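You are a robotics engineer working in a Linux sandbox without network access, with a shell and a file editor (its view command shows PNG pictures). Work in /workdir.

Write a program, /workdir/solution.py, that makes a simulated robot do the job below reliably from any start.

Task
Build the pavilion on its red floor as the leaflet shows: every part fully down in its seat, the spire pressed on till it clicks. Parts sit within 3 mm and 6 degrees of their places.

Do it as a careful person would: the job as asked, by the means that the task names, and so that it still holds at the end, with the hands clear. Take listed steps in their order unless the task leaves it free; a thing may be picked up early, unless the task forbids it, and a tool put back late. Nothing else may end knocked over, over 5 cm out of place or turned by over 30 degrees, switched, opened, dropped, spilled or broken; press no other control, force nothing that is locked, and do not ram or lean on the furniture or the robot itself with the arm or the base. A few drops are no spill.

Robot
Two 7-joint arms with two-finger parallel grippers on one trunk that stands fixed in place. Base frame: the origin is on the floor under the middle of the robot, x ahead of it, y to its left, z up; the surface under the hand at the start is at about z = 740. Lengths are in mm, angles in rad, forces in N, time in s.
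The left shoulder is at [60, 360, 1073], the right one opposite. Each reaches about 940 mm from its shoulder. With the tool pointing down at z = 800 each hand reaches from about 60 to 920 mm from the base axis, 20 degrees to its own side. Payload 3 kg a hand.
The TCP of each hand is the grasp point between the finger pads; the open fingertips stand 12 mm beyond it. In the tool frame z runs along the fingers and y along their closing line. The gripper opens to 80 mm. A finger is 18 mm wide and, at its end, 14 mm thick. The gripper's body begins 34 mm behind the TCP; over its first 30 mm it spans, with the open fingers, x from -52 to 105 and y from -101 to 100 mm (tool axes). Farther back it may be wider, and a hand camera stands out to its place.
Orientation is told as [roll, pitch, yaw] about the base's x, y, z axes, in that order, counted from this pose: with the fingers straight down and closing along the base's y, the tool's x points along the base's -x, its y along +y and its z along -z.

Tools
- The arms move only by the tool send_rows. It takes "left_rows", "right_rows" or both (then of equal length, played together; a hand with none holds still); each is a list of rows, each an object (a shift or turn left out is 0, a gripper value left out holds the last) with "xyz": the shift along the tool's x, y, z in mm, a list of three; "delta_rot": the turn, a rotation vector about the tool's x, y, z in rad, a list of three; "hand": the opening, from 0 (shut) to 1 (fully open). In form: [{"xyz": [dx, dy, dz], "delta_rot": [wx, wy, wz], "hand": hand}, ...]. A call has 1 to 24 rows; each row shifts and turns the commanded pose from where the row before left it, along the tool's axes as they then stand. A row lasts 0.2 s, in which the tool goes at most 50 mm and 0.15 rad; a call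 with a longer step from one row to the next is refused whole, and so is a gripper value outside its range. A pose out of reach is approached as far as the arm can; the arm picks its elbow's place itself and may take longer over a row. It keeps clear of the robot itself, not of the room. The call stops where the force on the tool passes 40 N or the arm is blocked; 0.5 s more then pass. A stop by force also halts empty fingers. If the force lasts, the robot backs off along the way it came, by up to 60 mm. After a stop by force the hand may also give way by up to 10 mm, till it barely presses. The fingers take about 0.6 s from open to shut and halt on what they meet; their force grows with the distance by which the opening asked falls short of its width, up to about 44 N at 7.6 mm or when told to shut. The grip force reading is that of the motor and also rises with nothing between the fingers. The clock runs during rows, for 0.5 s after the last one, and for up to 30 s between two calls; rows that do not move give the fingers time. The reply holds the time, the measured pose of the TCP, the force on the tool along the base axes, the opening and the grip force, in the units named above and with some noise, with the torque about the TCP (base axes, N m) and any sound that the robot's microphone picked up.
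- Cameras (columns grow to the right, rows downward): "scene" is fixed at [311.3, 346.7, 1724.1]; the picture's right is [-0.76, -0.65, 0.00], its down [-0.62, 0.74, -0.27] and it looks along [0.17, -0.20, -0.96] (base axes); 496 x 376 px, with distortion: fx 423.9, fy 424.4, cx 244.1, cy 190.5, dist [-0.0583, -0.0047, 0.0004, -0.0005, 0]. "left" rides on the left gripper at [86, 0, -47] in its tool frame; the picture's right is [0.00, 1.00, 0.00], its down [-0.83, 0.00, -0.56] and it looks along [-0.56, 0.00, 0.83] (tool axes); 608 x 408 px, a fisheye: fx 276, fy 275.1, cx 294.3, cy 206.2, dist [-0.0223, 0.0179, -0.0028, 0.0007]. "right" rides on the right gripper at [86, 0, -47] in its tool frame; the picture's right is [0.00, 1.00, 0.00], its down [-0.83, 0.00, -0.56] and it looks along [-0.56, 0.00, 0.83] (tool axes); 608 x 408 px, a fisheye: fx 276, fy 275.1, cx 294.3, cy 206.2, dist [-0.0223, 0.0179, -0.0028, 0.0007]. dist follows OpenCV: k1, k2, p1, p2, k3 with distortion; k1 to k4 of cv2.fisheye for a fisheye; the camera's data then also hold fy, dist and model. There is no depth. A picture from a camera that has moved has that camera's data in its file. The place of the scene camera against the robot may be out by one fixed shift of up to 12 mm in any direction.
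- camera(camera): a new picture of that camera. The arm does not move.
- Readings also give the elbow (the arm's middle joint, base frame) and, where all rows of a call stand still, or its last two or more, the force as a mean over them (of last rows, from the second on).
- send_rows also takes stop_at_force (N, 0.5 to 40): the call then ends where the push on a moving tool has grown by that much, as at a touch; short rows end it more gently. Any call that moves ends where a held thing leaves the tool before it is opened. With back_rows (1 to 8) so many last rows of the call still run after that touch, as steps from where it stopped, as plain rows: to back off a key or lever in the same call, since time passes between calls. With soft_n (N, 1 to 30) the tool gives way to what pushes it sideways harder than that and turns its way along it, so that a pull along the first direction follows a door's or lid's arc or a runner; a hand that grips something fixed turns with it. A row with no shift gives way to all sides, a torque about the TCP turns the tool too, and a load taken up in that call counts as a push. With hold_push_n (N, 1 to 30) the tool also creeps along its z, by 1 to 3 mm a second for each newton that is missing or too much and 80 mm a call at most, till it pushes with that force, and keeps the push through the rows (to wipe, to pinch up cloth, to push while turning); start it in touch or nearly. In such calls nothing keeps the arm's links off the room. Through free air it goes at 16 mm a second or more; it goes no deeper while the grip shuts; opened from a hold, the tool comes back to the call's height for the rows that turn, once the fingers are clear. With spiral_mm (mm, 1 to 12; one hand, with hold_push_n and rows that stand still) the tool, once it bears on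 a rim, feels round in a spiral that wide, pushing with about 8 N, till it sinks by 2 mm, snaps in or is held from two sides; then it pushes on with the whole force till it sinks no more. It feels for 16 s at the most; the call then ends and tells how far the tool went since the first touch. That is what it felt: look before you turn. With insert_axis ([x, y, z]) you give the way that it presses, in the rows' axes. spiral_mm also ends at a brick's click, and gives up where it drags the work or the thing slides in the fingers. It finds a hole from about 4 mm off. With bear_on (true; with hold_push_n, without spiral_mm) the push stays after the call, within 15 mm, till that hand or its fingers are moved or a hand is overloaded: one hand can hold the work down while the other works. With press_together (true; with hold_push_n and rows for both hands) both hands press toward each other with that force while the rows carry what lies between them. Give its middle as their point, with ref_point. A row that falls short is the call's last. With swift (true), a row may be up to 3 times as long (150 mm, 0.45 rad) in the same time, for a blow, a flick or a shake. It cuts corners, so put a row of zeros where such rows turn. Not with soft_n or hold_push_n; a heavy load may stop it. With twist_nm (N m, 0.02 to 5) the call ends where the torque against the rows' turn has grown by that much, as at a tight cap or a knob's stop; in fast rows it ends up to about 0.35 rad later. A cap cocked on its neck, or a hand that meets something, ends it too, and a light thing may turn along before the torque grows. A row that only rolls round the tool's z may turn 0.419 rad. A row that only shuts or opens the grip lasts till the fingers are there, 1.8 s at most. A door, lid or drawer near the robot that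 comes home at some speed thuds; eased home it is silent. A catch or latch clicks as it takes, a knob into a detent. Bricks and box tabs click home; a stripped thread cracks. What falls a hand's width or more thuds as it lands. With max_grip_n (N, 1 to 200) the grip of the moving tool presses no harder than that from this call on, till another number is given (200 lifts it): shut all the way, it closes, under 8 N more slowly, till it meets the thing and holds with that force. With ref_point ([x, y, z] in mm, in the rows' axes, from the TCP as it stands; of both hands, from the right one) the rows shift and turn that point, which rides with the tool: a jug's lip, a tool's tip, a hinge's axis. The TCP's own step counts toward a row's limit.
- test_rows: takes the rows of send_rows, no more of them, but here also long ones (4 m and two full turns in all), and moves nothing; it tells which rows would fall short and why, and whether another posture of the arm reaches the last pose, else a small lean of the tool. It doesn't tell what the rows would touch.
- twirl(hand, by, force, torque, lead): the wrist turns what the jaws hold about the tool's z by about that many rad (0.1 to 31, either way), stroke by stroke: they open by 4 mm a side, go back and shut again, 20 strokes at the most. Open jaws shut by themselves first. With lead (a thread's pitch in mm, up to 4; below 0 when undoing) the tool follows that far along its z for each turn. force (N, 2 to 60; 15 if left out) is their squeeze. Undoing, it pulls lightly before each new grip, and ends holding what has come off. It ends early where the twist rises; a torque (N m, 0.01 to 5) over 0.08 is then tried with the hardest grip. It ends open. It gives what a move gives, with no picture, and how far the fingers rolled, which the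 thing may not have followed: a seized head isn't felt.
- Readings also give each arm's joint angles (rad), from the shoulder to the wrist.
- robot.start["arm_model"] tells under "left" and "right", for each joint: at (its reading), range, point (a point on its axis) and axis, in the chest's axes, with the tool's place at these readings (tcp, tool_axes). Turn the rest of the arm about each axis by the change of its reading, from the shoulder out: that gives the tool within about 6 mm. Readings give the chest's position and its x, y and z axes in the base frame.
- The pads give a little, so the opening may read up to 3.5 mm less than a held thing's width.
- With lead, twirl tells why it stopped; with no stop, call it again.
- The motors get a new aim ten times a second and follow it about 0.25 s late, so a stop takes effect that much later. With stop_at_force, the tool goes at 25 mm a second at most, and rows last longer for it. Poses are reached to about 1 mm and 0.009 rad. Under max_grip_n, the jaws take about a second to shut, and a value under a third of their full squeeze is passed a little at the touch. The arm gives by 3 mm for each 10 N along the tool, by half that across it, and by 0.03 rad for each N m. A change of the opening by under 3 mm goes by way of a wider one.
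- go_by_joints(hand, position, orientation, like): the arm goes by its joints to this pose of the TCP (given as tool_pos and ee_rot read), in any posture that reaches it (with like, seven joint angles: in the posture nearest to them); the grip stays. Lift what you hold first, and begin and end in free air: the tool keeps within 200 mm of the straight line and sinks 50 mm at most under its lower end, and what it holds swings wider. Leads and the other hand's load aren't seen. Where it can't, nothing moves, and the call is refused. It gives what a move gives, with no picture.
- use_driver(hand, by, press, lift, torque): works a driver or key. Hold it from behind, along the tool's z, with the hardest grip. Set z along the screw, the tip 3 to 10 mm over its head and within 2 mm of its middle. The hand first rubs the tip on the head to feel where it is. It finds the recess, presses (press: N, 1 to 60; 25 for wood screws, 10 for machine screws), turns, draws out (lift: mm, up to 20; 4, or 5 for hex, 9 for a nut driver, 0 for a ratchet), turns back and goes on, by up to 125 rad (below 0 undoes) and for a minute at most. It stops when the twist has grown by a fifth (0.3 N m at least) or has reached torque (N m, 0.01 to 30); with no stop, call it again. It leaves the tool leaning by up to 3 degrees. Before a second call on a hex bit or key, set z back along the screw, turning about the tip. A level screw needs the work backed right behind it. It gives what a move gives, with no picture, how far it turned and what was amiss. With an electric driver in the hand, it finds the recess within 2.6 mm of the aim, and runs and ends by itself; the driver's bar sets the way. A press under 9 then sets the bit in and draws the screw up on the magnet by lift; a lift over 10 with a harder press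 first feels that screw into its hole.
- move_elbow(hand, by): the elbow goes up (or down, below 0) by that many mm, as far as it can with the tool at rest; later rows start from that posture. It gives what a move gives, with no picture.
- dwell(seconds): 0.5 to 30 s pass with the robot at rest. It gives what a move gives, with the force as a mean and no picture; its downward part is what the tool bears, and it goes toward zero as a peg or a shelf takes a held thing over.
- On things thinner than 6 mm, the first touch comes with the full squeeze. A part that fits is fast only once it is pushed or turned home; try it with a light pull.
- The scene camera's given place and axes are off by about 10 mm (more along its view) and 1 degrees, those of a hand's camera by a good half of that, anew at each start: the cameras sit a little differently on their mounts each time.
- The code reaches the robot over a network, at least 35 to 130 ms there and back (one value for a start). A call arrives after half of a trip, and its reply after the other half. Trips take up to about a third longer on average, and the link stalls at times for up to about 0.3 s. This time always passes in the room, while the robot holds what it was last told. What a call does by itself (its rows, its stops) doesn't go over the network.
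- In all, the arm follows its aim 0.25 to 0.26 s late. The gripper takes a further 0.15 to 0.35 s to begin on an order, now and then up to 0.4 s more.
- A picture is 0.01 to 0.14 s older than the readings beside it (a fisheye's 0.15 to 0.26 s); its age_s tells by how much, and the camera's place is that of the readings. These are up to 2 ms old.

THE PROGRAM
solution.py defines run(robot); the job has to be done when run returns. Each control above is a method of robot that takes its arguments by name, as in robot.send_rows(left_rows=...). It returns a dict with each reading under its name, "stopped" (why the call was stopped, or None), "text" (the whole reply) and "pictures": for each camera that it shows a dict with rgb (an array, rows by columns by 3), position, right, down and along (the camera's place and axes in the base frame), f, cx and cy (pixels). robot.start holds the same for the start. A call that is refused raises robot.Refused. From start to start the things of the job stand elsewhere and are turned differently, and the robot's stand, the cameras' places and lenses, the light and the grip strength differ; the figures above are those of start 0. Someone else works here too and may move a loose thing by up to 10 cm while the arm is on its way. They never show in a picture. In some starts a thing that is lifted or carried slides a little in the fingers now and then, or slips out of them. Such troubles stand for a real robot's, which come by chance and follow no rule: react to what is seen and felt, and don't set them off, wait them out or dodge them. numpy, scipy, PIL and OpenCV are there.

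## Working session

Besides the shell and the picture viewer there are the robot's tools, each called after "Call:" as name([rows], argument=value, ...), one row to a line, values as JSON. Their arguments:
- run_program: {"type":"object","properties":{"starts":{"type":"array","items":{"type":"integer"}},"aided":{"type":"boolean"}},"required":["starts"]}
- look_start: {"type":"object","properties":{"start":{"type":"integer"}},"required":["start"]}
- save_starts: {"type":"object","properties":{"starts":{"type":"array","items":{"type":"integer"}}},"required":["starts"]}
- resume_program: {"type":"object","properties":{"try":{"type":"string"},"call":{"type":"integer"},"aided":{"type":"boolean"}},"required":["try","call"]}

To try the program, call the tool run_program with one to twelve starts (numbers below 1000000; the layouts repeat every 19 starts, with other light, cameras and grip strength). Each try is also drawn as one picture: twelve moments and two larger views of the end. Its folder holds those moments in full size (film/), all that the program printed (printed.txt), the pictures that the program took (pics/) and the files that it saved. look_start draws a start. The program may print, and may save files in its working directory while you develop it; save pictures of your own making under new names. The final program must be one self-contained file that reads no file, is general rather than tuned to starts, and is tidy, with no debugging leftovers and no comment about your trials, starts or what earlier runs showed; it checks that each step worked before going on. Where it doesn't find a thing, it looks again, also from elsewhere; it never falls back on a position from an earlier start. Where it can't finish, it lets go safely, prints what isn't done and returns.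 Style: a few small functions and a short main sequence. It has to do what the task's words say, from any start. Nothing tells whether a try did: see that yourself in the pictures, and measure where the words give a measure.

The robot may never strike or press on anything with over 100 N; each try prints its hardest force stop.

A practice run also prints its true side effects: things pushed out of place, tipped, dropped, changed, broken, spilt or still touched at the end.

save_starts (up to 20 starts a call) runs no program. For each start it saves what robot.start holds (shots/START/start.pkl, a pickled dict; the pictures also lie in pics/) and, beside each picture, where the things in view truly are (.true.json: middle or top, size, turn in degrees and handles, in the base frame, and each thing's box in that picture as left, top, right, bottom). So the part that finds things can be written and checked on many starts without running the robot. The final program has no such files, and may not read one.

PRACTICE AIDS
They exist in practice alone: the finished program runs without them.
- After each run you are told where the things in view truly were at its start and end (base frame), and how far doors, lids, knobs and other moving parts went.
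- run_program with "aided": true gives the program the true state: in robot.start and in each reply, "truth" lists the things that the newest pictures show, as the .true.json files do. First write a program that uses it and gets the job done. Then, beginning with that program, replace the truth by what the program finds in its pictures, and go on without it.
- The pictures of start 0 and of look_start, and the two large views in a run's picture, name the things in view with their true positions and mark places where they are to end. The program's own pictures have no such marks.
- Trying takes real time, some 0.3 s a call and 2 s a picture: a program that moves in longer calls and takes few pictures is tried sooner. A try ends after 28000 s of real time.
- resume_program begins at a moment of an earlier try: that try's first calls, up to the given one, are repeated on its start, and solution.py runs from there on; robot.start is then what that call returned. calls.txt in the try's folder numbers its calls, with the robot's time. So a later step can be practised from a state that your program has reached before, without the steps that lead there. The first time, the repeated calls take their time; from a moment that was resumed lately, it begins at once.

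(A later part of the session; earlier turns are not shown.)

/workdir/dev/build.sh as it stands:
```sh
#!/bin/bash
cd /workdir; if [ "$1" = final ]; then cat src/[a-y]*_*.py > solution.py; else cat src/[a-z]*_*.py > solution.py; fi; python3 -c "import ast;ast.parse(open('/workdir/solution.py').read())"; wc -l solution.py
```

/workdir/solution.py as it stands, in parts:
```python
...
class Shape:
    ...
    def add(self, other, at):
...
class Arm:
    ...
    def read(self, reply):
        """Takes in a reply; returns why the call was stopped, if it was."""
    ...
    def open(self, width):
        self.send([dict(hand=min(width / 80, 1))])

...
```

```bash
cd /workdir && cp -r src dev/src_1020 && cat src/d_survey.py src/g_seek.py
```

```text
# ---------------------------------------------------------------- reading the table

# Shares of red and green, with the table as grey; the last four are other things' colours.
PALETTE = {RED: (.58, .19), YELLOW: (.455, .435), TEAL: (.12, .42), WHITE: (.29, .333), BROWN: (.43, .385),
           WOOD: (.385, .355), -1: (.333, .333), -2: (.49, .34), -3: (.25, .43), -4: (.44, .24)}
CELL = 3.
TABLE = 740.  # its nominal height
DOUBTFUL, SURE, CERTAIN = .33, .5, .65  # shares of an outline that match
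PLAN = np.stack(np.meshgrid(np.arange(250, 1100, CELL), np.arange(-560, 800, CELL), indexing="ij"), -1)


def shares(rgb):
    return (rgb[..., :2] + .005) / (rgb.sum(-1, keepdims=True) + .015)


def from_above(view, height):
    """The picture laid flat on a level plane, and where it shows that plane."""
    points = np.dstack([PLAN, np.full(PLAN.shape[:2], height)])
    shown = view.shows(points.reshape(-1, 3)).reshape(PLAN.shape[:2])
    return sample(view.rgb, view.project(points)), shown


def colours(rgb):
    gaps = np.linalg.norm(shares(rgb)[:, :, None] - np.array(list(PALETTE.values())), axis=-1)
    return np.where(rgb.sum(-1) > .25, np.array(list(PALETTE))[gaps.argmin(-1)], -1)


def table_tint(views, height):
    """The commonest colour in front of the robot, scaled so that the table becomes mid grey."""
    middle = (abs(PLAN - (600, 50)) < (170, 350)).all(-1)
    rgb = np.vstack([flat[shown & middle] for flat, shown in (from_above(v, height) for v in views)])
    counts = np.histogram2d(*shares(rgb).T, 200, [(0, 1)] * 2)[0]
    mode = np.unravel_index(cv2.GaussianBlur(counts, (0, 0), 1.5).argmax(), counts.shape)
    return np.median(rgb[np.linalg.norm(shares(rgb) - (np.array(mode) + .5) / 200, axis=1) < .015], 0) / .55


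def blobs(view, kind, table):
    """Places on the table where a patch of the kind's colour has about the kind's size."""
    flat, shown = from_above(view, table + .45 * kind.height)
    mask = cv2.medianBlur(((colours(flat) == kind.colour) & shown).astype(np.uint8), 3)
    if kind is BLOCK:
        mask = cv2.morphologyEx(mask, cv2.MORPH_CLOSE, np.ones((9, 9)))
    _, labels, stats, _ = cv2.connectedComponentsWithStats(mask)
    size = stats[:, 4] * CELL ** 2 / kind.area
    return [PLAN[labels == k] for k in np.flatnonzero((size > .35) & (size < 3)) if k]


def standing_guesses(kind, patch, table):
    """Upright poses that could have made a patch."""
    middle, _, degrees = cv2.minAreaRect(patch.astype(np.float32))
    if not kind.turns:
        return [upright(*patch.mean(0), table)]
    offsets = (0, -20, 20, -40, 40) if kind in (RAILING, PILLAR) else (0,)
    return [upright(*middle, table, np.radians(degrees + quarter + offset))
            for quarter in range(0, 360 // kind.turns, 90) for offset in offsets]


def candidates(views, kind, shape, table, hiders):
    """The poses at which the views show a thing of this kind, best first, each with its fit."""
    found = []
    for view in views:
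        for patch in blobs(view, kind, table):
            if any(np.linalg.norm(T[:2, 3] - patch.mean(0)) < 25 and fit > SURE for T, fit in found):
                continue
            spread = [15, 15, 0, 0, 0, .2 * (kind.turns > 0)]
            T, _ = max((locate([view], shape, guess, spread, hiders=hiders)
                        for guess in standing_guesses(kind, patch, table)), key=FIT)
            found.append(refine(views, shape, T, spread, T, hiders))
    return sorted(found, key=lambda f: -f[1])


def strongest_border(flats, measure, area, angles, length):
    """The straight border on the table across which a measure of colour rises most.

    Returns its strength and a pose at its middle whose x points across it.
    """
    total, count = 0, 0
    for flat, shown in flats:
        shown = cv2.erode(shown.astype(np.uint8), np.ones((7, 7))) * area
        total = total + shown * np.array(np.gradient(cv2.GaussianBlur(measure(flat), (0, 0), 1)))
        count = count + shown
    rise = total / np.maximum(count, 1)
    best, middle, size = (0, None), np.array(PLAN.shape[1::-1]) / 2, max(PLAN.shape)
    for angle in angles:
        turn = cv2.getRotationMatrix2D(middle, -np.degrees(angle), 1)
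        turn[:, 2] += size / 2 - middle
        across = np.cos(angle) * rise[0] + np.sin(angle) * rise[1] - .05 * (count > 0)
        score = cv2.blur(cv2.warpAffine(across, turn, (size, size)), (int(length / CELL), 1))
        if score.max() > best[0]:
            cell = cv2.invertAffineTransform(turn) @ np.r_[cv2.minMaxLoc(score)[3], 1]
            best = score.max(), upright(*(PLAN[0, 0] + CELL * cell[::-1]), 0, angle)
    return best


def fixtures(views, table):
    """Boxes for the table, the wall beyond its left edge and the leaning leaflets."""
    def bluer(rgb):
        return np.clip((1 / 3 - shares(rgb)[..., 0]) / .02, -.2, 1)

    def whiter(rgb):
        return np.clip((rgb[..., 2] - .55 * rgb[..., 0] - .27) / .12, 0, 1)

    flats = [from_above(view, table) for view in views]
    boxes = [Box(upright(z=table - 503), (2000, 2000, 500))]
    strength, edge = strongest_border(flats, bluer, PLAN[..., 1] > 430, np.pi / 2 + np.linspace(-.1, .1, 11), 450)
    if strength > .05:
        boxes.append(Box(edge @ pose((520, 0, table)), (500, 2000, 2000)))
    area = PLAN[..., 0] > 600
    for _ in range(2):
        strength, edge = strongest_border(flats, whiter, area, np.linspace(-.5, .5, 41), 420)
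        if strength > .03:
            boxes.append(Box(edge @ pose((-8, 0, table), (0, .47, 0)) @ pose((40, 0, 140)), (40, 230, 165)))
            area = area & (abs(PLAN[..., 1] - edge[1, 3]) > 230)
    return boxes


def fit_mount(views, sightings):
    """Finds the camera's true mount from views of the floor. Returns the floor's pose."""
    corners = np.c_[CORNERS, np.full(4, FLOOR_TOP)]
    first = sightings[0]

    def misses(x):
        floor = carry(upright(*x[6:]), corners)
        seen = [carry(view.given @ pose(x[:3], x[3:6]) @ inv(view.camera) @ T, corners)
                for view, T in zip(views, sightings)]
        return np.r_[np.ravel(np.array(seen) - floor), x[:3] / 10, x[3:6] * 60]

    x = least_squares(misses, np.r_[np.zeros(6), first[:3, 3], yaw_of(first)], loss="soft_l1").x
    floor = upright(*x[6:])
    if abs(floor[2, 3] - TABLE) < 4:  # so small a difference is more likely the mount's than the table's
        floor[2, 3] = TABLE
    for view in views:
        view.mount = pose(x[:3], x[3:6])
    for _ in range(3):
        floor, fit = refine(views, FLOOR.shape, floor, [20, 20, 0, 0, 0, .1], floor, (), calibrate=True)
    return floor, fit


# ---------------------------------------------------------------- finding a lost part


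def colour_spots(site, views, part, points):
    """Clusters of the points at which the views agree on the part's colour and no known thing explains it."""
    kind, alike, votes = part.kind, Shape(), []
    for T, (x, y, z), _ in site.fixed[1:] * (kind.colour == WHITE) + [
            box for thing in site.things if thing is not part and thing.kind.colour == kind.colour
            for box in thing.boxes]:
        alike.box(x + 3, y + 3, -z - 3, z + 3, at=T)
    for view in views:
        mask = cv2.dilate(cv2.medianBlur(np.uint8(colours(view.rgb) == kind.colour), 3), np.ones((3, 3)))
        row, column = np.clip(view.project(points)[:, ::-1].round(), 0, np.array(mask.shape) - 1).astype(int).T
        votes.append(mask[row, column] > 0)
    shared = sum(votes) > 1
    points, votes = points[shared], np.where(np.array(votes)[:, shared], 1, -1)
    for view, vote in zip(views, votes):
        eye = view.camera[:3, 3]
        behind = eye + (points - eye) * (site.table - eye[2]) / (points[:, 2:] - eye[2])
        vote *= view.shows(points, site.hiders(part)) & ~(alike.hides(behind, eye, 0) & (vote > 0))
    free = np.all([depths(box, points) > 4 for box in site.obstacles(part)], 0)
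    weights, spots = free * (votes.sum(0) - 1).clip(0) ** 2, []
    points, weights = points[weights > 0], weights[weights > 0]
    while len(points) > 3 and len(spots) < 4:
        density = [weights[near].sum() for near in cKDTree(points).query_ball_point(points, 10)]
        near = np.linalg.norm(points - points[np.argmax(density)], axis=1) < kind.size * .8
        spots.append(np.average(points[near], 0, weights[near]))
        points, weights = points[~near], weights[~near]
    return spots


def standing_fits(site, views, part, spot):
    """Fits of the part upright on each level that lies under a spot."""
    kind, hiders, fits = part.kind, site.hiders(part), []
    spread = *[max(20, kind.size / 3.5)] * 2, 0, 0, 0, .2 * (kind.turns > 0)
    levels = {box.pose[2, 3] + box.half[2] for box in site.obstacles(part)[len(site.fixed):]
              if min(box.half[:2]) > 20 and depths(box, np.array([(*spot[:2], box.pose[2, 3])]))[0] < 15}
    for level, yaw in product(levels | {site.table}, np.arange(0, 2 * np.pi / (kind.turns or 24), .4)):
        guess = upright(*spot[:2], level, yaw)
        T, _ = search(views, kind.shape, guess, spread, guess, hiders)
        fits.append(refine(views, kind.shape, T, spread, T, hiders))
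    return fits


def toppled_fits(site, views, part, spot):
    """Fits of the part as it leans or lies at about a spot."""
    kind, frame, hiders, fits = part.kind, pose(spot), site.hiders(part), []
    middle = pose(-kind.shape.edges[kind.shape.edges[:, -1] == kind.colour, :3].mean(0))
    spread = np.r_[[7 + kind.size / 10] * 3, .25, .25, .25]
    guesses = [frame @ upright(yaw=heading) @ pose(turn=(0, tilt, 0)) @ upright(yaw=spin) @ middle
               for tilt, heading in product((.4, 1, 1.57, 2.05), np.arange(0, 6.2, .45))
               for spin in (0, np.pi / 2)[:1 + (kind is RAILING)]]
    rough = [search(views, kind.shape, guess, spread, frame, hiders, [(4, 1)]) for guess in guesses]
    for T, _ in sorted(rough, key=FIT)[-10:]:
        T, _ = search(views, kind.shape, T, .7 * spread, frame, hiders)
        T, _ = refine(views, kind.shape, T, spread, frame, hiders)
        T, fit = refine(views, kind.shape, T, spread, frame, hiders)
        points = carry(T, kind.shape.edges[:, :3])
        if points[:, 2].min() > site.table - 3 and gaps(site.obstacles(part), points).min() < 8:
            spin = 0 if kind.turns else np.arctan2(T[2, 1], T[2, 0])  # lays a round part's y level
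            fits.append((T @ upright(yaw=spin), fit))
    return fits


def seek(site, part, views, likely):
    """Finds a part that was dropped or moved: at a likely pose, standing elsewhere, or near its way."""
    def at_likely(views, lean=0.):
        return [locate(views, kind.shape, T, (2, 2, 10 * lean, lean, lean, .05), T @ upright(z=kind.depth), hiders)
                for T in likely]

    kind, hiders = part.kind, site.hiders(part)
    aside = cKDTree(np.linspace(likely[0][:2, 3], likely[-1][:2, 3], 20)).query(PLAN)[0]
    likely = likely + [T for T, fit in site.vacant(candidates(views, kind, kind.shape, site.table, hiders), part)
                       if fit > CERTAIN]
    for reach in (130, 350):
        area = PLAN[aside < reach]
        points = np.vstack([np.c_[area, np.full(len(area), site.table + z)] for z in range(5, 200, 5)])
        spots = [carry(T, (0, 0, kind.height / 2)) for T, fit in at_likely(views) if fit > SURE]
        for spot in spots + colour_spots(site, views, part, points):
            close = site.look_round(spot)
            askew = at_likely(close, .22) + toppled_fits(site, close, part, spot)
            fits = at_likely(close) + standing_fits(site, close, part, spot) + [(T, fit - .08) for T, fit in askew]
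            T, fit = max(fits, key=FIT)
            if fit > SURE:
                return part.put(T, None)
    raise Trouble(f"the {part.kind.name} is not to be found")
```

```bash
cd /workdir && dev/build.sh final && python3 - <<'E'
import ast,re,collections
s=open('solution.py').read(); t=ast.parse(s)
words=collections.Counter(re.findall(r'[A-Za-z_]\w*',s))
names=set()
for n in ast.walk(t):
    if isinstance(n,(ast.FunctionDef,ast.ClassDef)): names.add(n.name)
    elif isinstance(n,ast.Name) and isinstance(n.ctx,ast.Store): names.add(n.id)
    elif isinstance(n,ast.alias): names.add(n.asname or n.name)
    elif isinstance(n,ast.Attribute) and isinstance(n.ctx,ast.Store): names.add(n.attr)
    elif isinstance(n,ast.arg): names.add(n.arg)
print('once:',[n for n in names if words[n]<2])
print('long:',[(i+1,len(l)) for i,l in enumerate(s.split('\n')) if len(l)>120])
for f in ast.walk(t):
    if isinstance(f,ast.FunctionDef):
        st={n.id for n in ast.walk(f) if isinstance(n,ast.Name) and isinstance(n.ctx,ast.Store)}|{a.arg for a in f.args.args}
        ld={n.id for n in ast.walk(f) if isinstance(n,ast.Name) and isinstance(n.ctx,ast.Load)}
        if st-ld-{'_','self'}: print(f.name,st-ld)
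        if f.end_lineno-f.lineno>28: print('big',f.name,f.end_lineno-f.lineno)
E
grep -n "#" solution.py | grep -v "# -----" | sed 's/.*# /# /' | head -50; grep -n "open(\|pickle\|print(" solution.py
```

```text
1547 solution.py
once: ['run']
long: []
big refine 35
big plan_room 33
# a round one is a cylinder
# point, stretch, both face normals, sharpness, colour
# of its colour, seen from above
# half x, half y, bottom, top: the room that it takes
# equal positions in a full turn, 0 if it is round
# that has to pass between the fingers
# at which it is held best
# how far it sinks into its seat
# of a pose with its fit
# For each colour, the weights of red, green and blue that set it off from its surroundings.
# pixels
# Shares of red and green, with the table as grey; the last four are other things' colours.
# its nominal height
# shares of an outline that match
# so small a difference is more likely the mount's than the table's
# how far the hand goes as each joint turns
# keeps the elbow and the wrist bent
# pictures lag behind the readings
# the least effort of a pose that the arm cannot take
# its pose on its support
# another thing or the arm
# its pose at the outset
# its pose before it was last picked up
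# between the fingers
# the grips that it was picked up with
# lays a round part's y level
# from which the dome drops back onto its foot
# the hand's pose in the part's frame, and what passes the fingers
# the seat is a pose in the support's frame
# its round shaft may also have spun
# the roof hides its support
656:    def open(self, width):
1107:    arm.open(grip.width + 20)
1226:    arm.open(pillar.width + 24)
1232:    arm.open(part.width + 8)
1277:    arm.open(0)
1461:            print("Trouble:", trouble)
1478:        arm.open(arm.opening + 12)
1519:            print("Trouble:", trouble)
1542:        print("The pavilion is built.")
1544:        print("Not done:", trouble)
```

Call:
run_program(starts=[152,153,154,155,156,157,158,159,160,161,162,163])

```text
start 152: the program ran to its end; ended at 629 s after 330 calls; force stops 0; side effects: none; picture: runs/048_start152/film.png
truly, at the start (base frame, mm): pavilion floor middle [445.0, 219.0, 754.0], turned -13.0 degrees; foam pillar middle [556.0, 453.0, 811.0], turned -90.0 degrees; foam pillar middle [557.0, 381.0, 811.0], turned -90.0 degrees; foam pillar middle [666.0, 454.0, 811.0], turned -90.0 degrees; foam pillar middle [667.0, 382.0, 811.0], turned -90.0 degrees; foam railing middle [471.0, 453.0, 776.0], turned -90.0 degrees; foam railing middle [472.0, 381.0, 776.0], turned -90.0 degrees; flower urn middle [609.0, 89.0, 776.0], turned 125.0 degrees; pavilion roof middle [409.0, 16.0, 763.0], turned -98.0 degrees; onion dome middle [403.0, -126.0, 770.0], turned -92.0 degrees; spire middle [563.0, -61.0, 758.0], turned -49.0 degrees; drying block middle [557.0, 417.0, 751.0], turned -90.0 degrees; large petal ring middle [602.0, -290.0, 745.0], turned -82.0 degrees; foam ladybird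 middle [457.0, -285.0, 749.0], turned -90.0 degrees; leaflet middle [838.0, 245.0, 873.0], turned -93.0 degrees
truly, at the end (base frame, mm): pavilion floor middle [445.0, 218.0, 754.0], turned -13.0 degrees; foam pillar middle [508.0, 257.0, 816.0], turned 76.0 degrees; foam pillar middle [383.0, 180.0, 816.0], turned -104.0 degrees; foam pillar middle [406.0, 281.0, 816.0], turned 166.0 degrees; foam pillar middle [484.0, 156.0, 816.0], turned -100.0 degrees; foam railing middle [496.0, 206.0, 781.0], turned 167.0 degrees; flower urn middle [445.0, 218.0, 789.0], turned 126.0 degrees; pavilion roof middle [446.0, 218.0, 891.0], turned -103.0 degrees; onion dome middle [446.0, 218.0, 932.0], turned -60.0 degrees; spire middle [446.0, 218.0, 970.0], turned -48.0 degrees; clock stalk middle [455.0, -500.0, 787.0], turned -90.0 degrees; seed disc middle [457.0, -375.0, 746.0], turned -90.0 degrees; leaf pair middle [372.0, -300.0, 746.0], turned -96.0 degrees; drying block middle [573.0, 403.0, 751.0], turned -86.0 degrees; foam ladybird middle [457.0, -285.0, 749.0], turned -90.0 degrees
The pavilion is built.

start 153: the program ran to its end; ended at 547 s after 330 calls; force stops 0; side effects: none; picture: runs/048_start153/film.png
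truly, at the start (base frame, mm): pavilion floor middle [656.0, 224.0, 754.0], turned -142.0 degrees; foam pillar middle [627.0, 471.0, 811.0], turned -97.0 degrees; foam pillar middle [618.0, 400.0, 811.0], turned -97.0 degrees; foam pillar middle [736.0, 457.0, 811.0], turned -97.0 degrees; foam pillar middle [727.0, 386.0, 811.0], turned -97.0 degrees; foam railing middle [543.0, 482.0, 776.0], turned -97.0 degrees; foam railing middle [534.0, 411.0, 776.0], turned -97.0 degrees; flower urn middle [460.0, 260.0, 776.0], turned 124.0 degrees; pavilion roof middle [766.0, -30.0, 763.0], turned 86.0 degrees; onion dome middle [557.0, 55.0, 770.0], turned 79.0 degrees; spire middle [575.0, -12.0, 758.0], turned 131.0 degrees; foam ladybird middle [557.0, -235.0, 749.0], turned -90.0 degrees; leaf pair middle [472.0, -250.0, 746.0], turned -96.0 degrees; seed disc middle [557.0, -325.0, 746.0], turned -90.0 degrees; large petal ring middle [702.0, -240.0, 745.0], turned -82.0 degrees
truly, at the end (base frame, mm): pavilion floor middle [658.0, 222.0, 754.0], turned -143.0 degrees; foam pillar middle [730.0, 212.0, 816.0], turned -144.0 degrees; foam pillar middle [585.0, 232.0, 816.0], turned -53.0 degrees; foam pillar middle [648.0, 150.0, 816.0], turned -53.0 degrees; foam pillar middle [667.0, 295.0, 816.0], turned -52.0 degrees; foam railing middle [699.0, 253.0, 781.0], turned -143.0 degrees; foam railing middle [616.0, 191.0, 781.0], turned -143.0 degrees; flower urn middle [658.0, 222.0, 789.0], turned 118.0 degrees; pavilion roof middle [658.0, 221.0, 891.0], turned 37.0 degrees; onion dome middle [657.0, 220.0, 932.0], turned 116.0 degrees; spire middle [657.0, 220.0, 970.0], turned 123.0 degrees; leaflet middle [935.0, 314.0, 873.0], turned -103.0 degrees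; drying block middle [623.0, 435.0, 751.0], turned -97.0 degrees; clock stalk middle [555.0, -450.0, 787.0], turned -90.0 degrees
The pavilion is built.

start 154: the program ran to its end; ended at 581 s after 323 calls; force stops 0; side effects: none; picture: runs/048_start154/film.png
truly, at the start (base frame, mm): pavilion floor middle [650.0, 233.0, 754.0], turned -174.0 degrees; foam pillar middle [633.0, 502.0, 811.0], turned -123.0 degrees; foam pillar middle [594.0, 441.0, 811.0], turned -123.0 degrees; foam pillar middle [726.0, 442.0, 811.0], turned -123.0 degrees; foam pillar middle [686.0, 381.0, 811.0], turned -123.0 degrees; foam railing middle [562.0, 548.0, 776.0], turned -123.0 degrees; foam railing middle [523.0, 488.0, 776.0], turned -123.0 degrees; flower urn middle [461.0, 137.0, 776.0], turned 94.0 degrees; pavilion roof middle [721.0, 18.0, 763.0], turned -111.0 degrees; onion dome middle [501.0, 6.0, 770.0], turned -140.0 degrees; spire middle [560.0, 72.0, 758.0], turned 116.0 degrees; foam ladybird middle [557.0, -185.0, 749.0], turned -90.0 degrees; large petal ring middle [702.0, -190.0, 745.0], turned -82.0 degrees; leaf pair middle [472.0, -200.0, 746.0], turned -96.0 degrees; drying block middle [614.0, 472.0, 751.0], turned -123.0 degrees; seed disc middle [557.0, -275.0, 746.0], turned -90.0 degrees
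truly, at the end (base frame, mm): pavilion floor middle [649.0, 232.0, 754.0], turned -174.0 degrees; foam pillar middle [707.0, 185.0, 816.0], turned -84.0 degrees; foam pillar middle [593.0, 278.0, 816.0], turned -85.0 degrees; foam pillar middle [603.0, 175.0, 816.0], turned -174.0 degrees; foam pillar middle [696.0, 288.0, 816.0], turned -174.0 degrees; foam railing middle [701.0, 236.0, 781.0], turned -174.0 degrees; foam railing middle [598.0, 226.0, 781.0], turned 6.0 degrees; flower urn middle [649.0, 232.0, 789.0], turned 71.0 degrees; pavilion roof middle [649.0, 232.0, 891.0], turned -85.0 degrees; onion dome middle [650.0, 232.0, 932.0], turned -88.0 degrees; spire middle [650.0, 232.0, 970.0], turned 121.0 degrees; leaflet middle [909.0, 356.0, 873.0], turned -96.0 degrees; drying block middle [614.0, 472.0, 751.0], turned -123.0 degrees
The pavilion is built.

start 155: the program ran to its end; ended at 531 s after 314 calls; force stops 0; side effects: none; picture: runs/048_start155/film.png
truly, at the start (base frame, mm): pavilion floor middle [694.0, 172.0, 754.0], turned -87.0 degrees; foam pillar middle [575.0, 438.0, 811.0], turned -80.0 degrees; foam pillar middle [588.0, 367.0, 811.0], turned -80.0 degrees; foam pillar middle [683.0, 457.0, 811.0], turned -80.0 degrees; foam pillar middle [696.0, 386.0, 811.0], turned -80.0 degrees; foam railing middle [491.0, 423.0, 776.0], turned -80.0 degrees; foam railing middle [504.0, 352.0, 776.0], turned -80.0 degrees; flower urn middle [493.0, 24.0, 776.0], turned 44.0 degrees; pavilion roof middle [696.0, -68.0, 763.0], turned -115.0 degrees; onion dome middle [564.0, 231.0, 770.0], turned -88.0 degrees; spire middle [555.0, 128.0, 758.0], turned -40.0 degrees; drying block middle [581.0, 402.0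, 751.0], turned -80.0 degrees; leaflet middle [947.0, 146.0, 873.0], turned -92.0 degrees; large petal ring middle [702.0, -290.0, 745.0], turned -82.0 degrees; foam ladybird middle [557.0, -285.0, 749.0], turned -90.0 degrees; leaf pair middle [472.0, -300.0, 746.0], turned -96.0 degrees
truly, at the end (base frame, mm): pavilion floor middle [695.0, 172.0, 754.0], turned -87.0 degrees; foam pillar middle [750.0, 123.0, 816.0], turned -87.0 degrees; foam pillar middle [640.0, 221.0, 816.0], turned -87.0 degrees; foam pillar middle [744.0, 227.0, 816.0], turned 93.0 degrees; foam pillar middle [645.0, 117.0, 816.0], turned -86.0 degrees; foam railing middle [692.0, 224.0, 781.0], turned 93.0 degrees; foam railing middle [698.0, 120.0, 781.0], turned -88.0 degrees; flower urn middle [694.0, 172.0, 789.0], turned 47.0 degrees; pavilion roof middle [696.0, 172.0, 891.0], turned -87.0 degrees; onion dome middle [696.0, 172.0, 932.0], turned -167.0 degrees; spire middle [696.0, 172.0, 970.0], turned -37.0 degrees; leaflet middle [947.0, 146.0, 873.0], turned -92.0 degrees; drying block middle [581.0, 402.0, 751.0], turned -80.0 degrees; leaf pair middle [472.0, -300.0, 746.0], turned -96.0 degrees; clock stalk middle [555.0, -500.0, 787.0], turned -90.0 degrees
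The pavilion is built.

start 156: the program ran to its end; ended at 596 s after 319 calls; force stops 0; side effects: none; picture: runs/048_start156/film.png
truly, at the start (base frame, mm): pavilion floor middle [705.0, 204.0, 754.0], turned -80.0 degrees; foam pillar middle [696.0, 448.0, 811.0], turned -83.0 degrees; foam pillar middle [705.0, 377.0, 811.0], turned -83.0 degrees; foam pillar middle [806.0, 461.0, 811.0], turned -83.0 degrees; foam pillar middle [814.0, 390.0, 811.0], turned -83.0 degrees; foam railing middle [612.0, 438.0, 776.0], turned -83.0 degrees; foam railing middle [621.0, 366.0, 776.0], turned -83.0 degrees; flower urn middle [569.0, 141.0, 776.0], turned 104.0 degrees; pavilion roof middle [773.0, -32.0, 763.0], turned 49.0 degrees; onion dome middle [595.0, -197.0, 770.0], turned 177.0 degrees; spire middle [632.0, -17.0, 758.0], turned 140.0 degrees; drying block middle [701.0, 412.0, 751.0], turned -83.0 degrees; foam ladybird middle [607.0, -285.0, 749.0], turned -90.0 degrees; large petal ring middle [752.0, -290.0, 745.0], turned -82.0 degrees; leaf pair middle [522.0, -300.0, 746.0], turned -96.0 degrees; seed disc middle [607.0, -375.0, 746.0], turned -90.0 degrees
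truly, at the end (base frame, mm): pavilion floor middle [706.0, 206.0, 754.0], turned -80.0 degrees; foam pillar middle [767.0, 163.0, 816.0], turned 9.0 degrees; foam pillar middle [645.0, 248.0, 816.0], turned -80.0 degrees; foam pillar middle [664.0, 146.0, 816.0], turned -80.0 degrees; foam railing middle [697.0, 257.0, 781.0], turned 100.0 degrees; foam railing middle [715.0, 154.0, 781.0], turned -80.0 degrees; flower urn middle [706.0, 207.0, 789.0], turned 111.0 degrees; pavilion roof middle [707.0, 206.0, 891.0], turned 10.0 degrees; onion dome middle [706.0, 206.0, 932.0], turned -114.0 degrees; spire middle [706.0, 206.0, 970.0], turned 135.0 degrees; drying block middle [701.0, 412.0, 751.0], turned -83.0 degrees; leaflet middle [1006.0, 77.0, 873.0], turned -90.0 degrees
The pavilion is built.

start 157: the program ran to its end; ended at 619 s after 339 calls; force stops 0; side effects: none; picture: runs/048_start157/film.png
truly, at the start (base frame, mm): pavilion floor middle [711.0, 162.0, 754.0], turned 78.0 degrees; foam pillar middle [697.0, 441.0, 811.0], turned -100.0 degrees; foam pillar middle [684.0, 370.0, 811.0], turned -100.0 degrees; foam pillar middle [805.0, 421.0, 811.0], turned -100.0 degrees; foam pillar middle [792.0, 350.0, 811.0], turned -100.0 degrees; foam railing middle [613.0, 456.0, 776.0], turned -100.0 degrees; foam railing middle [600.0, 385.0, 776.0], turned -100.0 degrees; flower urn middle [567.0, -158.0, 776.0], turned -122.0 degrees; pavilion roof middle [750.0, -56.0, 763.0], turned -143.0 degrees; onion dome middle [582.0, -23.0, 770.0], turned -89.0 degrees; spire middle [501.0, 150.0, 758.0], turned 169.0 degrees; foam ladybird middle [607.0, -285.0, 749.0], turned -90.0 degrees; leaf pair middle [522.0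, -300.0, 746.0], turned -96.0 degrees; drying block middle [690.0, 405.0, 751.0], turned -100.0 degrees; large petal ring middle [752.0, -290.0, 745.0], turned -82.0 degrees
truly, at the end (base frame, mm): pavilion floor middle [710.0, 160.0, 754.0], turned 78.0 degrees; foam pillar middle [771.0, 200.0, 816.0], turned -103.0 degrees; foam pillar middle [648.0, 120.0, 816.0], turned -103.0 degrees; foam pillar middle [749.0, 98.0, 816.0], turned -101.0 degrees; foam pillar middle [670.0, 222.0, 816.0], turned -102.0 degrees; foam railing middle [721.0, 210.0, 781.0], turned -102.0 degrees; foam railing middle [698.0, 109.0, 781.0], turned 78.0 degrees; flower urn middle [709.0, 161.0, 789.0], turned -119.0 degrees; pavilion roof middle [710.0, 160.0, 891.0], turned -103.0 degrees; onion dome middle [710.0, 160.0, 932.0], turned -56.0 degrees; spire middle [710.0, 160.0, 970.0], turned 172.0 degrees; drying block middle [683.0, 387.0, 751.0], turned -94.0 degrees; leaflet middle [1023.0, 262.0, 873.0], turned -87.0 degrees
The pavilion is built.

start 158: the program ran to its end; ended at 690 s after 369 calls; force stops 0; side effects: none; picture: runs/048_start158/film.png
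truly, at the start (base frame, mm): pavilion floor middle [630.0, 171.0, 754.0], turned -92.0 degrees; foam pillar middle [655.0, 397.0, 811.0], turned -102.0 degrees; foam pillar middle [640.0, 327.0, 811.0], turned -102.0 degrees; foam pillar middle [762.0, 375.0, 811.0], turned -102.0 degrees; foam pillar middle [748.0, 304.0, 811.0], turned -102.0 degrees; foam railing middle [571.0, 415.0, 776.0], turned -102.0 degrees; foam railing middle [557.0, 344.0, 776.0], turned -102.0 degrees; flower urn middle [445.0, 313.0, 776.0], turned -11.0 degrees; pavilion roof middle [746.0, -24.0, 763.0], turned -103.0 degrees; onion dome middle [472.0, 93.0, 770.0], turned 135.0 degrees; spire middle [586.0, -3.0, 758.0], turned 83.0 degrees; drying block middle [647.0, 362.0, 751.0], turned -102.0 degrees; foam ladybird middle [557.0, -285.0, 749.0], turned -90.0 degrees; leaf pair middle [472.0, -300.0, 746.0], turned -96.0 degrees; seed disc middle [557.0, -375.0, 746.0], turned -90.0 degrees; large petal ring middle [702.0, -290.0, 745.0], turned -82.0 degrees
truly, at the end (base frame, mm): pavilion floor middle [630.0, 161.0, 754.0], turned -92.0 degrees; foam pillar middle [684.0, 211.0, 816.0], turned -92.0 degrees; foam pillar middle [576.0, 112.0, 816.0], turned -93.0 degrees; foam pillar middle [680.0, 107.0, 816.0], turned -92.0 degrees; foam pillar middle [580.0, 215.0, 816.0], turned -92.0 degrees; foam railing middle [632.0, 213.0, 781.0], turned -92.0 degrees; foam railing middle [628.0, 109.0, 781.0], turned 88.0 degrees; flower urn middle [630.0, 161.0, 789.0], turned -13.0 degrees; pavilion roof middle [630.0, 161.0, 891.0], turned -92.0 degrees; onion dome middle [630.0, 160.0, 932.0], turned 163.0 degrees; spire middle [630.0, 160.0, 970.0], turned 82.0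 degrees; drying block middle [649.0, 375.0, 751.0], turned -100.0 degrees; leaflet middle [961.0, 152.0, 873.0], turned -94.0 degrees; leaf pair middle [472.0, -300.0, 746.0], turned -96.0 degrees; clock stalk middle [555.0, -500.0, 787.0], turned -90.0 degrees; seed disc middle [557.0, -375.0, 746.0], turned -90.0 degrees
The pavilion is built.

start 159: the program ran to its end; ended at 620 s after 323 calls; force stops 0; side effects: none; picture: runs/048_start159/film.png
truly, at the start (base frame, mm): pavilion floor middle [638.0, 260.0, 754.0], turned 19.0 degrees; foam pillar middle [529.0, 509.0, 811.0], turned -101.0 degrees; foam pillar middle [515.0, 439.0, 811.0], turned -101.0 degrees; foam pillar middle [637.0, 488.0, 811.0], turned -101.0 degrees; foam pillar middle [622.0, 417.0, 811.0], turned -101.0 degrees; foam railing middle [445.0, 526.0, 776.0], turned -101.0 degrees; foam railing middle [431.0, 455.0, 776.0], turned -101.0 degrees; flower urn middle [416.0, 257.0, 776.0], turned -36.0 degrees; pavilion roof middle [552.0, 49.0, 763.0], turned -71.0 degrees; onion dome middle [396.0, 63.0, 770.0], turned 92.0 degrees; spire middle [495.0, 253.0, 758.0], turned -140.0 degrees; drying block middle [522.0, 474.0, 751.0], turned -101.0 degrees; foam ladybird middle [507.0, -185.0, 749.0], turned -90.0 degrees; leaf pair middle [422.0, -200.0, 746.0], turned -96.0 degrees; large petal ring middle [652.0, -190.0, 745.0], turned -82.0 degrees; seed disc middle [507.0, -275.0, 746.0], turned -90.0 degrees
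truly, at the end (base frame, mm): pavilion floor middle [639.0, 259.0, 754.0], turned 19.0 degrees; foam pillar middle [706.0, 226.0, 816.0], turned -72.0 degrees; foam pillar middle [573.0, 291.0, 816.0], turned -71.0 degrees; foam pillar middle [607.0, 193.0, 816.0], turned -72.0 degrees; foam pillar middle [673.0, 324.0, 816.0], turned -71.0 degrees; foam railing middle [689.0, 275.0, 781.0], turned -161.0 degrees; foam railing middle [591.0, 242.0, 781.0], turned -161.0 degrees; flower urn middle [640.0, 259.0, 789.0], turned -39.0 degrees; pavilion roof middle [640.0, 259.0, 891.0], turned -71.0 degrees; onion dome middle [640.0, 259.0, 932.0], turned 66.0 degrees; spire middle [640.0, 259.0, 970.0], turned -136.0 degrees; leaflet middle [899.0, 340.0, 873.0], turned -93.0 degrees; drying block middle [522.0, 474.0, 751.0], turned -101.0 degrees; clock stalk middle [505.0, -400.0, 787.0], turned -90.0 degrees
The pavilion is built.

start 160: the program ran to its end; ended at 766 s after 387 calls; force stops 0; side effects: none; picture: runs/048_start160/film.png
truly, at the start (base frame, mm): pavilion floor middle [548.0, 227.0, 754.0], turned -93.0 degrees; foam pillar middle [520.0, 514.0, 811.0], turned -82.0 degrees; foam pillar middle [530.0, 443.0, 811.0], turned -82.0 degrees; foam pillar middle [629.0, 530.0, 811.0], turned -82.0 degrees; foam pillar middle [639.0, 458.0, 811.0], turned -82.0 degrees; foam railing middle [436.0, 502.0, 776.0], turned -82.0 degrees; foam railing middle [446.0, 430.0, 776.0], turned -82.0 degrees; flower urn middle [408.0, 326.0, 776.0], turned 114.0 degrees; pavilion roof middle [724.0, -8.0, 763.0], turned 171.0 degrees; onion dome middle [458.0, 17.0, 770.0], turned 115.0 degrees; spire middle [623.0, 114.0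, 758.0], turned 58.0 degrees; drying block middle [525.0, 478.0, 751.0], turned -82.0 degrees; foam ladybird middle [507.0, -235.0, 749.0], turned -90.0 degrees; leaf pair middle [422.0, -250.0, 746.0], turned -96.0 degrees; large petal ring middle [652.0, -240.0, 745.0], turned -82.0 degrees
truly, at the end (base frame, mm): pavilion floor middle [548.0, 226.0, 754.0], turned -93.0 degrees; foam pillar middle [597.0, 172.0, 816.0], turned -4.0 degrees; foam pillar middle [499.0, 281.0, 816.0], turned -94.0 degrees; foam pillar middle [603.0, 275.0, 816.0], turned 86.0 degrees; foam pillar middle [493.0, 177.0, 816.0], turned -93.0 degrees; foam railing middle [551.0, 278.0, 781.0], turned -93.0 degrees; foam railing middle [546.0, 174.0, 781.0], turned -93.0 degrees; flower urn middle [548.0, 226.0, 789.0], turned 111.0 degrees; pavilion roof middle [549.0, 226.0, 891.0], turned 177.0 degrees; onion dome middle [549.0, 225.0, 932.0], turned 159.0 degrees; spire middle [549.0, 225.0, 970.0], turned 85.0 degrees; drying block middle [526.0, 462.0, 751.0], turned -76.0 degrees; clock stalk middle [505.0, -450.0, 787.0], turned -90.0 degrees; seed disc middle [507.0, -325.0, 746.0], turned -90.0 degrees; leaf pair middle [422.0, -250.0, 746.0], turned -96.0 degrees
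The pavilion is built.

start 161: the program ran to its end; ended at 604 s after 335 calls; force stops 0; side effects: none; picture: runs/048_start161/film.png
truly, at the start (base frame, mm): pavilion floor middle [657.0, 228.0, 754.0], turned 147.0 degrees; foam pillar middle [710.0, 492.0, 811.0], turned -97.0 degrees; foam pillar middle [700.0, 421.0, 811.0], turned -97.0 degrees; foam pillar middle [819.0, 478.0, 811.0], turned -97.0 degrees; foam pillar middle [809.0, 407.0, 811.0], turned -97.0 degrees; foam railing middle [625.0, 503.0, 776.0], turned -97.0 degrees; foam railing middle [616.0, 432.0, 776.0], turned -97.0 degrees; flower urn middle [819.0, 271.0, 776.0], turned 36.0 degrees; pavilion roof middle [723.0, 18.0, 763.0], turned -83.0 degrees; onion dome middle [563.0, 20.0, 770.0], turned 102.0 degrees; spire middle [495.0, -96.0, 758.0], turned -168.0 degrees; foam ladybird middle [607.0, -235.0, 749.0], turned -90.0 degrees; drying block middle [705.0, 456.0, 751.0], turned -97.0 degrees; large petal ring middle [752.0, -240.0, 745.0], turned -82.0 degrees; leaf pair middle [522.0, -250.0, 746.0], turned -96.0 degrees; leaflet middle [981.0, 153.0, 873.0], turned -93.0 degrees
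truly, at the end (base frame, mm): pavilion floor middle [657.0, 228.0, 754.0], turned 148.0 degrees; foam pillar middle [641.0, 300.0, 816.0], turned -122.0 degrees; foam pillar middle [673.0, 157.0, 816.0], turned -122.0 degrees; foam pillar middle [729.0, 244.0, 816.0], turned -122.0 degrees; foam pillar middle [586.0, 212.0, 816.0], turned -122.0 degrees; flower urn middle [657.0, 228.0, 789.0], turned 34.0 degrees; pavilion roof middle [658.0, 229.0, 891.0], turned -122.0 degrees; onion dome middle [658.0, 229.0, 932.0], turned 130.0 degrees; spire middle [658.0, 229.0, 970.0], turned -167.0 degrees; drying block middle [705.0, 435.0, 751.0], turned -94.0 degrees; leaflet middle [981.0, 153.0, 873.0], turned -93.0 degrees
The pavilion is built.

start 162: the program ran to its end; ended at 578 s after 325 calls; force stops 0; side effects: none; picture: runs/048_start162/film.png
truly, at the start (base frame, mm): pavilion floor middle [605.0, 190.0, 754.0], turned -72.0 degrees; foam pillar middle [607.0, 454.0, 811.0], turned -80.0 degrees; foam pillar middle [619.0, 383.0, 811.0], turned -80.0 degrees; foam pillar middle [716.0, 473.0, 811.0], turned -80.0 degrees; foam pillar middle [728.0, 402.0, 811.0], turned -80.0 degrees; foam railing middle [524.0, 440.0, 776.0], turned -80.0 degrees; foam railing middle [536.0, 369.0, 776.0], turned -80.0 degrees; flower urn middle [433.0, 57.0, 776.0], turned 99.0 degrees; pavilion roof middle [576.0, -77.0, 763.0], turned -23.0 degrees; onion dome middle [432.0, 263.0, 770.0], turned -4.0 degrees; spire middle [707.0, 57.0, 758.0], turned -15.0 degrees; drying block middle [613.0, 419.0, 751.0], turned -80.0 degrees; leaflet middle [876.0, 151.0, 873.0], turned -91.0 degrees; large petal ring middle [652.0, -290.0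, 745.0], turned -82.0 degrees; foam ladybird middle [507.0, -285.0, 749.0], turned -90.0 degrees
truly, at the end (base frame, mm): pavilion floor middle [607.0, 190.0, 754.0], turned -72.0 degrees; foam pillar middle [672.0, 156.0, 816.0], turned 18.0 degrees; foam pillar middle [542.0, 223.0, 816.0], turned -72.0 degrees; foam pillar middle [640.0, 256.0, 816.0], turned 107.0 degrees; foam pillar middle [573.0, 124.0, 816.0], turned -72.0 degrees; foam railing middle [590.0, 239.0, 781.0], turned -72.0 degrees; foam railing middle [623.0, 140.0, 781.0], turned 108.0 degrees; flower urn middle [607.0, 190.0, 789.0], turned 103.0 degrees; pavilion roof middle [607.0, 189.0, 891.0], turned -72.0 degrees; onion dome middle [608.0, 190.0, 932.0], turned -16.0 degrees; spire middle [608.0, 190.0, 970.0], turned -12.0 degrees; leaflet middle [876.0, 151.0, 873.0], turned -91.0 degrees; drying block middle [613.0, 419.0, 751.0], turned -80.0 degrees; leaf pair middle [422.0, -300.0, 746.0], turned -96.0 degrees; clock stalk middle [505.0, -500.0, 787.0], turned -90.0 degrees; seed disc middle [507.0, -375.0, 746.0], turned -90.0 degrees
The pavilion is built.

start 163: the program ran to its end; ended at 849 s after 426 calls; force stops 0; side effects: none; picture: runs/048_start163/film.png
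truly, at the start (base frame, mm): pavilion floor middle [454.0, 179.0, 754.0], turned 177.0 degrees; foam pillar middle [464.0, 402.0, 811.0], turned -83.0 degrees; foam pillar middle [473.0, 330.0, 811.0], turned -83.0 degrees; foam pillar middle [574.0, 415.0, 811.0], turned -83.0 degrees; foam pillar middle [582.0, 344.0, 811.0], turned -83.0 degrees; foam railing middle [380.0, 392.0, 776.0], turned -83.0 degrees; foam railing middle [389.0, 320.0, 776.0], turned -83.0 degrees; flower urn middle [364.0, -175.0, 776.0], turned 146.0 degrees; pavilion roof middle [552.0, -43.0, 763.0], turned 28.0 degrees; onion dome middle [624.0, 142.0, 770.0], turned 96.0 degrees; spire middle [341.0, -54.0, 758.0], turned 153.0 degrees; drying block middle [469.0, 366.0, 751.0], turned -83.0 degrees; foam ladybird middle [457.0, -285.0, 749.0], turned -90.0 degrees; large petal ring middle [602.0, -290.0, 745.0], turned -82.0 degrees; leaf pair middle [372.0, -300.0, 746.0], turned -96.0 degrees; seed disc middle [457.0, -375.0, 746.0], turned -90.0 degrees
truly, at the end (base frame, mm): pavilion floor middle [455.0, 179.0, 754.0], turned 176.0 degrees; foam pillar middle [510.0, 227.0, 816.0], turned 176.0 degrees; foam pillar middle [400.0, 130.0, 816.0], turned -94.0 degrees; foam pillar middle [407.0, 234.0, 816.0], turned -94.0 degrees; foam pillar middle [503.0, 124.0, 816.0], turned -94.0 degrees; foam railing middle [403.0, 182.0, 781.0], turned 176.0 degrees; foam railing middle [507.0, 175.0, 781.0], turned -4.0 degrees; flower urn middle [455.0, 179.0, 789.0], turned 128.0 degrees; pavilion roof middle [455.0, 179.0, 891.0], turned -4.0 degrees; onion dome middle [455.0, 180.0, 932.0], turned -59.0 degrees; spire middle [455.0, 180.0, 970.0], turned 164.0 degrees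; drying block middle [469.0, 366.0, 751.0], turned -83.0 degrees; clock stalk middle [455.0, -500.0, 787.0], turned -90.0 degrees; seed disc middle [457.0, -375.0, 746.0], turned -90.0 degrees; leaf pair middle [372.0, -300.0, 746.0], turned -96.0 degrees; foam ladybird middle [457.0, -285.0, 749.0], turned -90.0 degrees
Trouble: the dome slipped out of the fingers
The pavilion is built.
```

```bash
cd /workdir && cp solution.py dev/final_048.py && python3 - <<'E'
import cv2,glob,numpy as np
ims=[]
for s in (152,156,161,163):
    P=sorted(glob.glob(f'runs/048_start{s}/pics/*_left.png'))
    # picture just after the last pillar (before the roof) and a late one
    print(s,len(P))
    for f in (P[-1],):
        ims.append(cv2.imread(f)[::-1,::-1])
    F=sorted(glob.glob(f'runs/048_start{s}/film/*')); print(F[-3:])
cv2.imwrite('/tmp/v/a.png',np.vstack([np.hstack(ims[:2]),np.hstack(ims[2:])]))
E
```

```text
152 107
['runs/048_start152/film/09_440s.png', 'runs/048_start152/film/10_522s.png', 'runs/048_start152/film/11_629s.png']
156 101
['runs/048_start156/film/09_407s.png', 'runs/048_start156/film/10_484s.png', 'runs/048_start156/film/11_596s.png']
161 107
['runs/048_start161/film/09_419s.png', 'runs/048_start161/film/10_496s.png', 'runs/048_start161/film/11_604s.png']
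163 142
['runs/048_start163/film/09_541s.png', 'runs/048_start163/film/10_719s.png', 'runs/048_start163/film/11_849s.png']
```

```bash
cd /workdir && python3 - <<'E'
import cv2,glob,json,numpy as np
rows=[]
for s in (152,156,161,163):
    P=sorted(glob.glob(f'runs/048_start{s}/pics/*_left.png'))
    ims=[]
    for k in (-18,-1):
        ims.append(cv2.resize(cv2.imread(P[k])[::-1,::-1],(456,306),interpolation=cv2.INTER_AREA))
    F=sorted(glob.glob(f'runs/048_start{s}/film/*'))
    ims.append(cv2.resize(cv2.imread(F[-1]),(404,306),interpolation=cv2.INTER_AREA))
    row=np.hstack(ims).copy(); cv2.putText(row,str(s),(5,22),0,.7,(0,255,255),2); rows.append(row)
cv2.imwrite('/tmp/v/a.png',np.vstack(rows))
E
```

```text
(no output)
```

View /tmp/v/a.png

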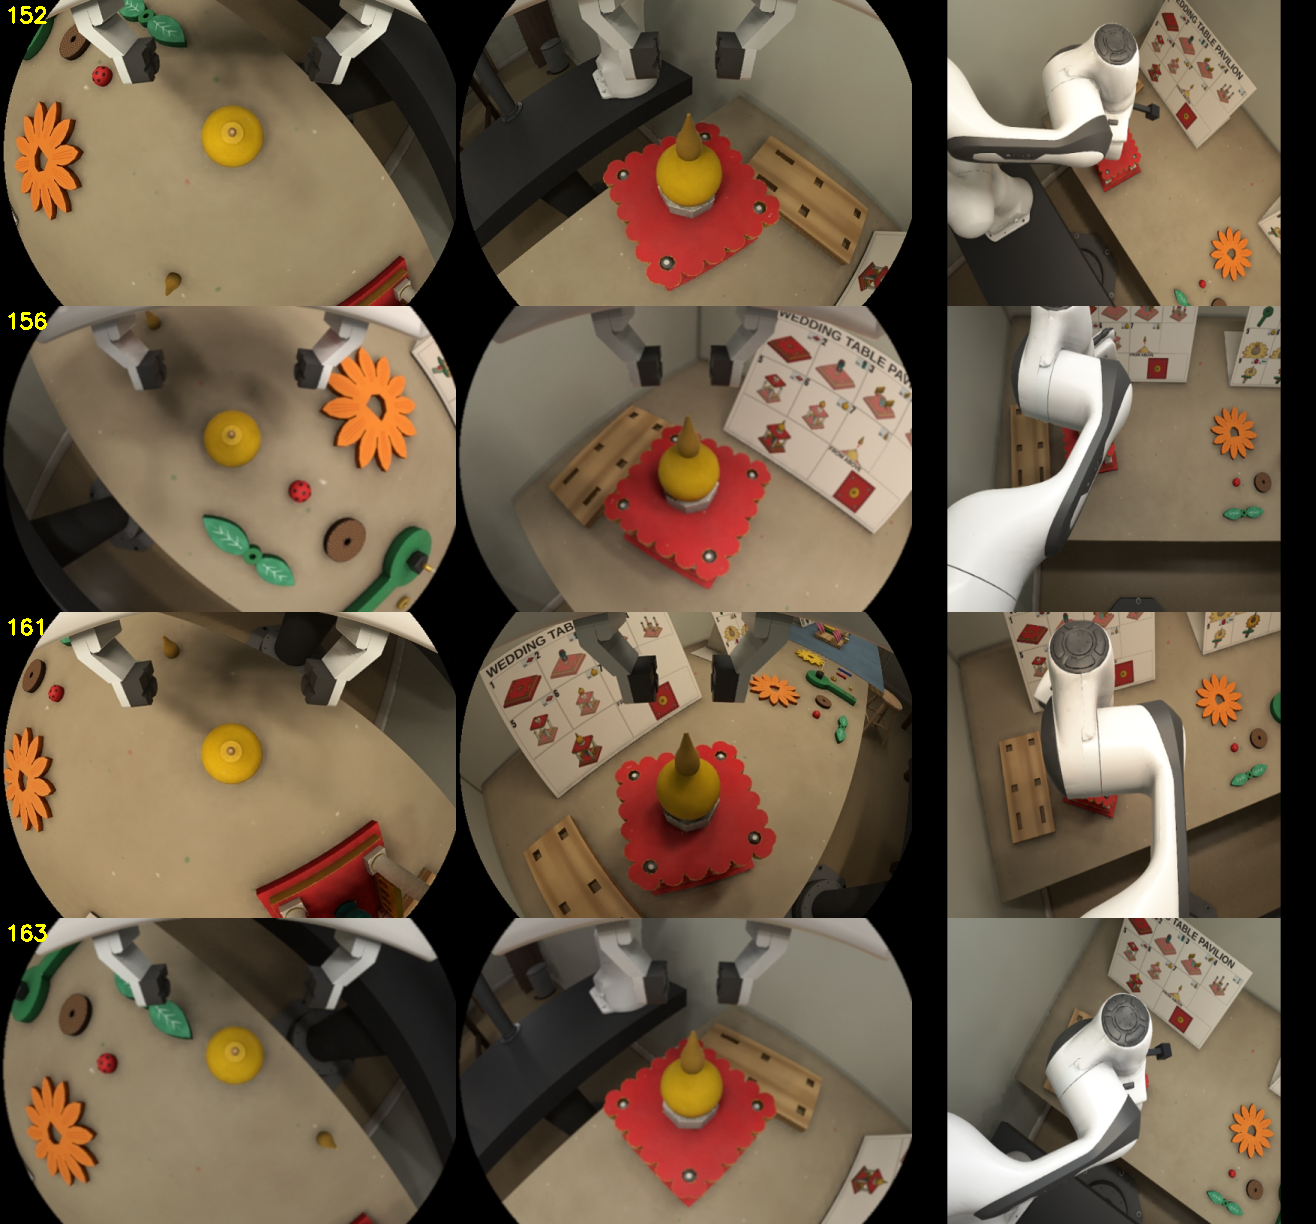

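```bash
cd /workdir && python3 - <<'E'
import cv2,glob,json,numpy as np
ims=[]
for s in (152,156,161):
    P=sorted(glob.glob(f'runs/048_start{s}/pics/*_left.png'))
    im=cv2.imread(P[-28])[::-1,::-1][40:408,130:500].copy(); cv2.putText(im,str(s),(5,22),0,.7,(0,255,255),2); ims.append(im)
cv2.imwrite('/tmp/v/a.png',np.hstack(ims))
E
for s in 152 153 154 155 156 157 158 159 160 161 162 163; do echo -n "$s: "; grep -c -i "snap" runs/048_start$s/calls.txt | tr '\n' ' '; grep -i -c "thud" runs/048_start$s/calls.txt; done; tail -3 runs/048_start163/calls.txt | cut -c1-200
```

```text
152: 0 0
153: 0 0
154: 0 0
155: 0 0
156: 0 0
157: 0 0
158: 0 0
159: 0 0
160: 0 0
161: 0 0
162: 0 0
163: 0 0
424 844.2 s camera
425 845.5 s send_rows
426 848.5 s send_rows
```

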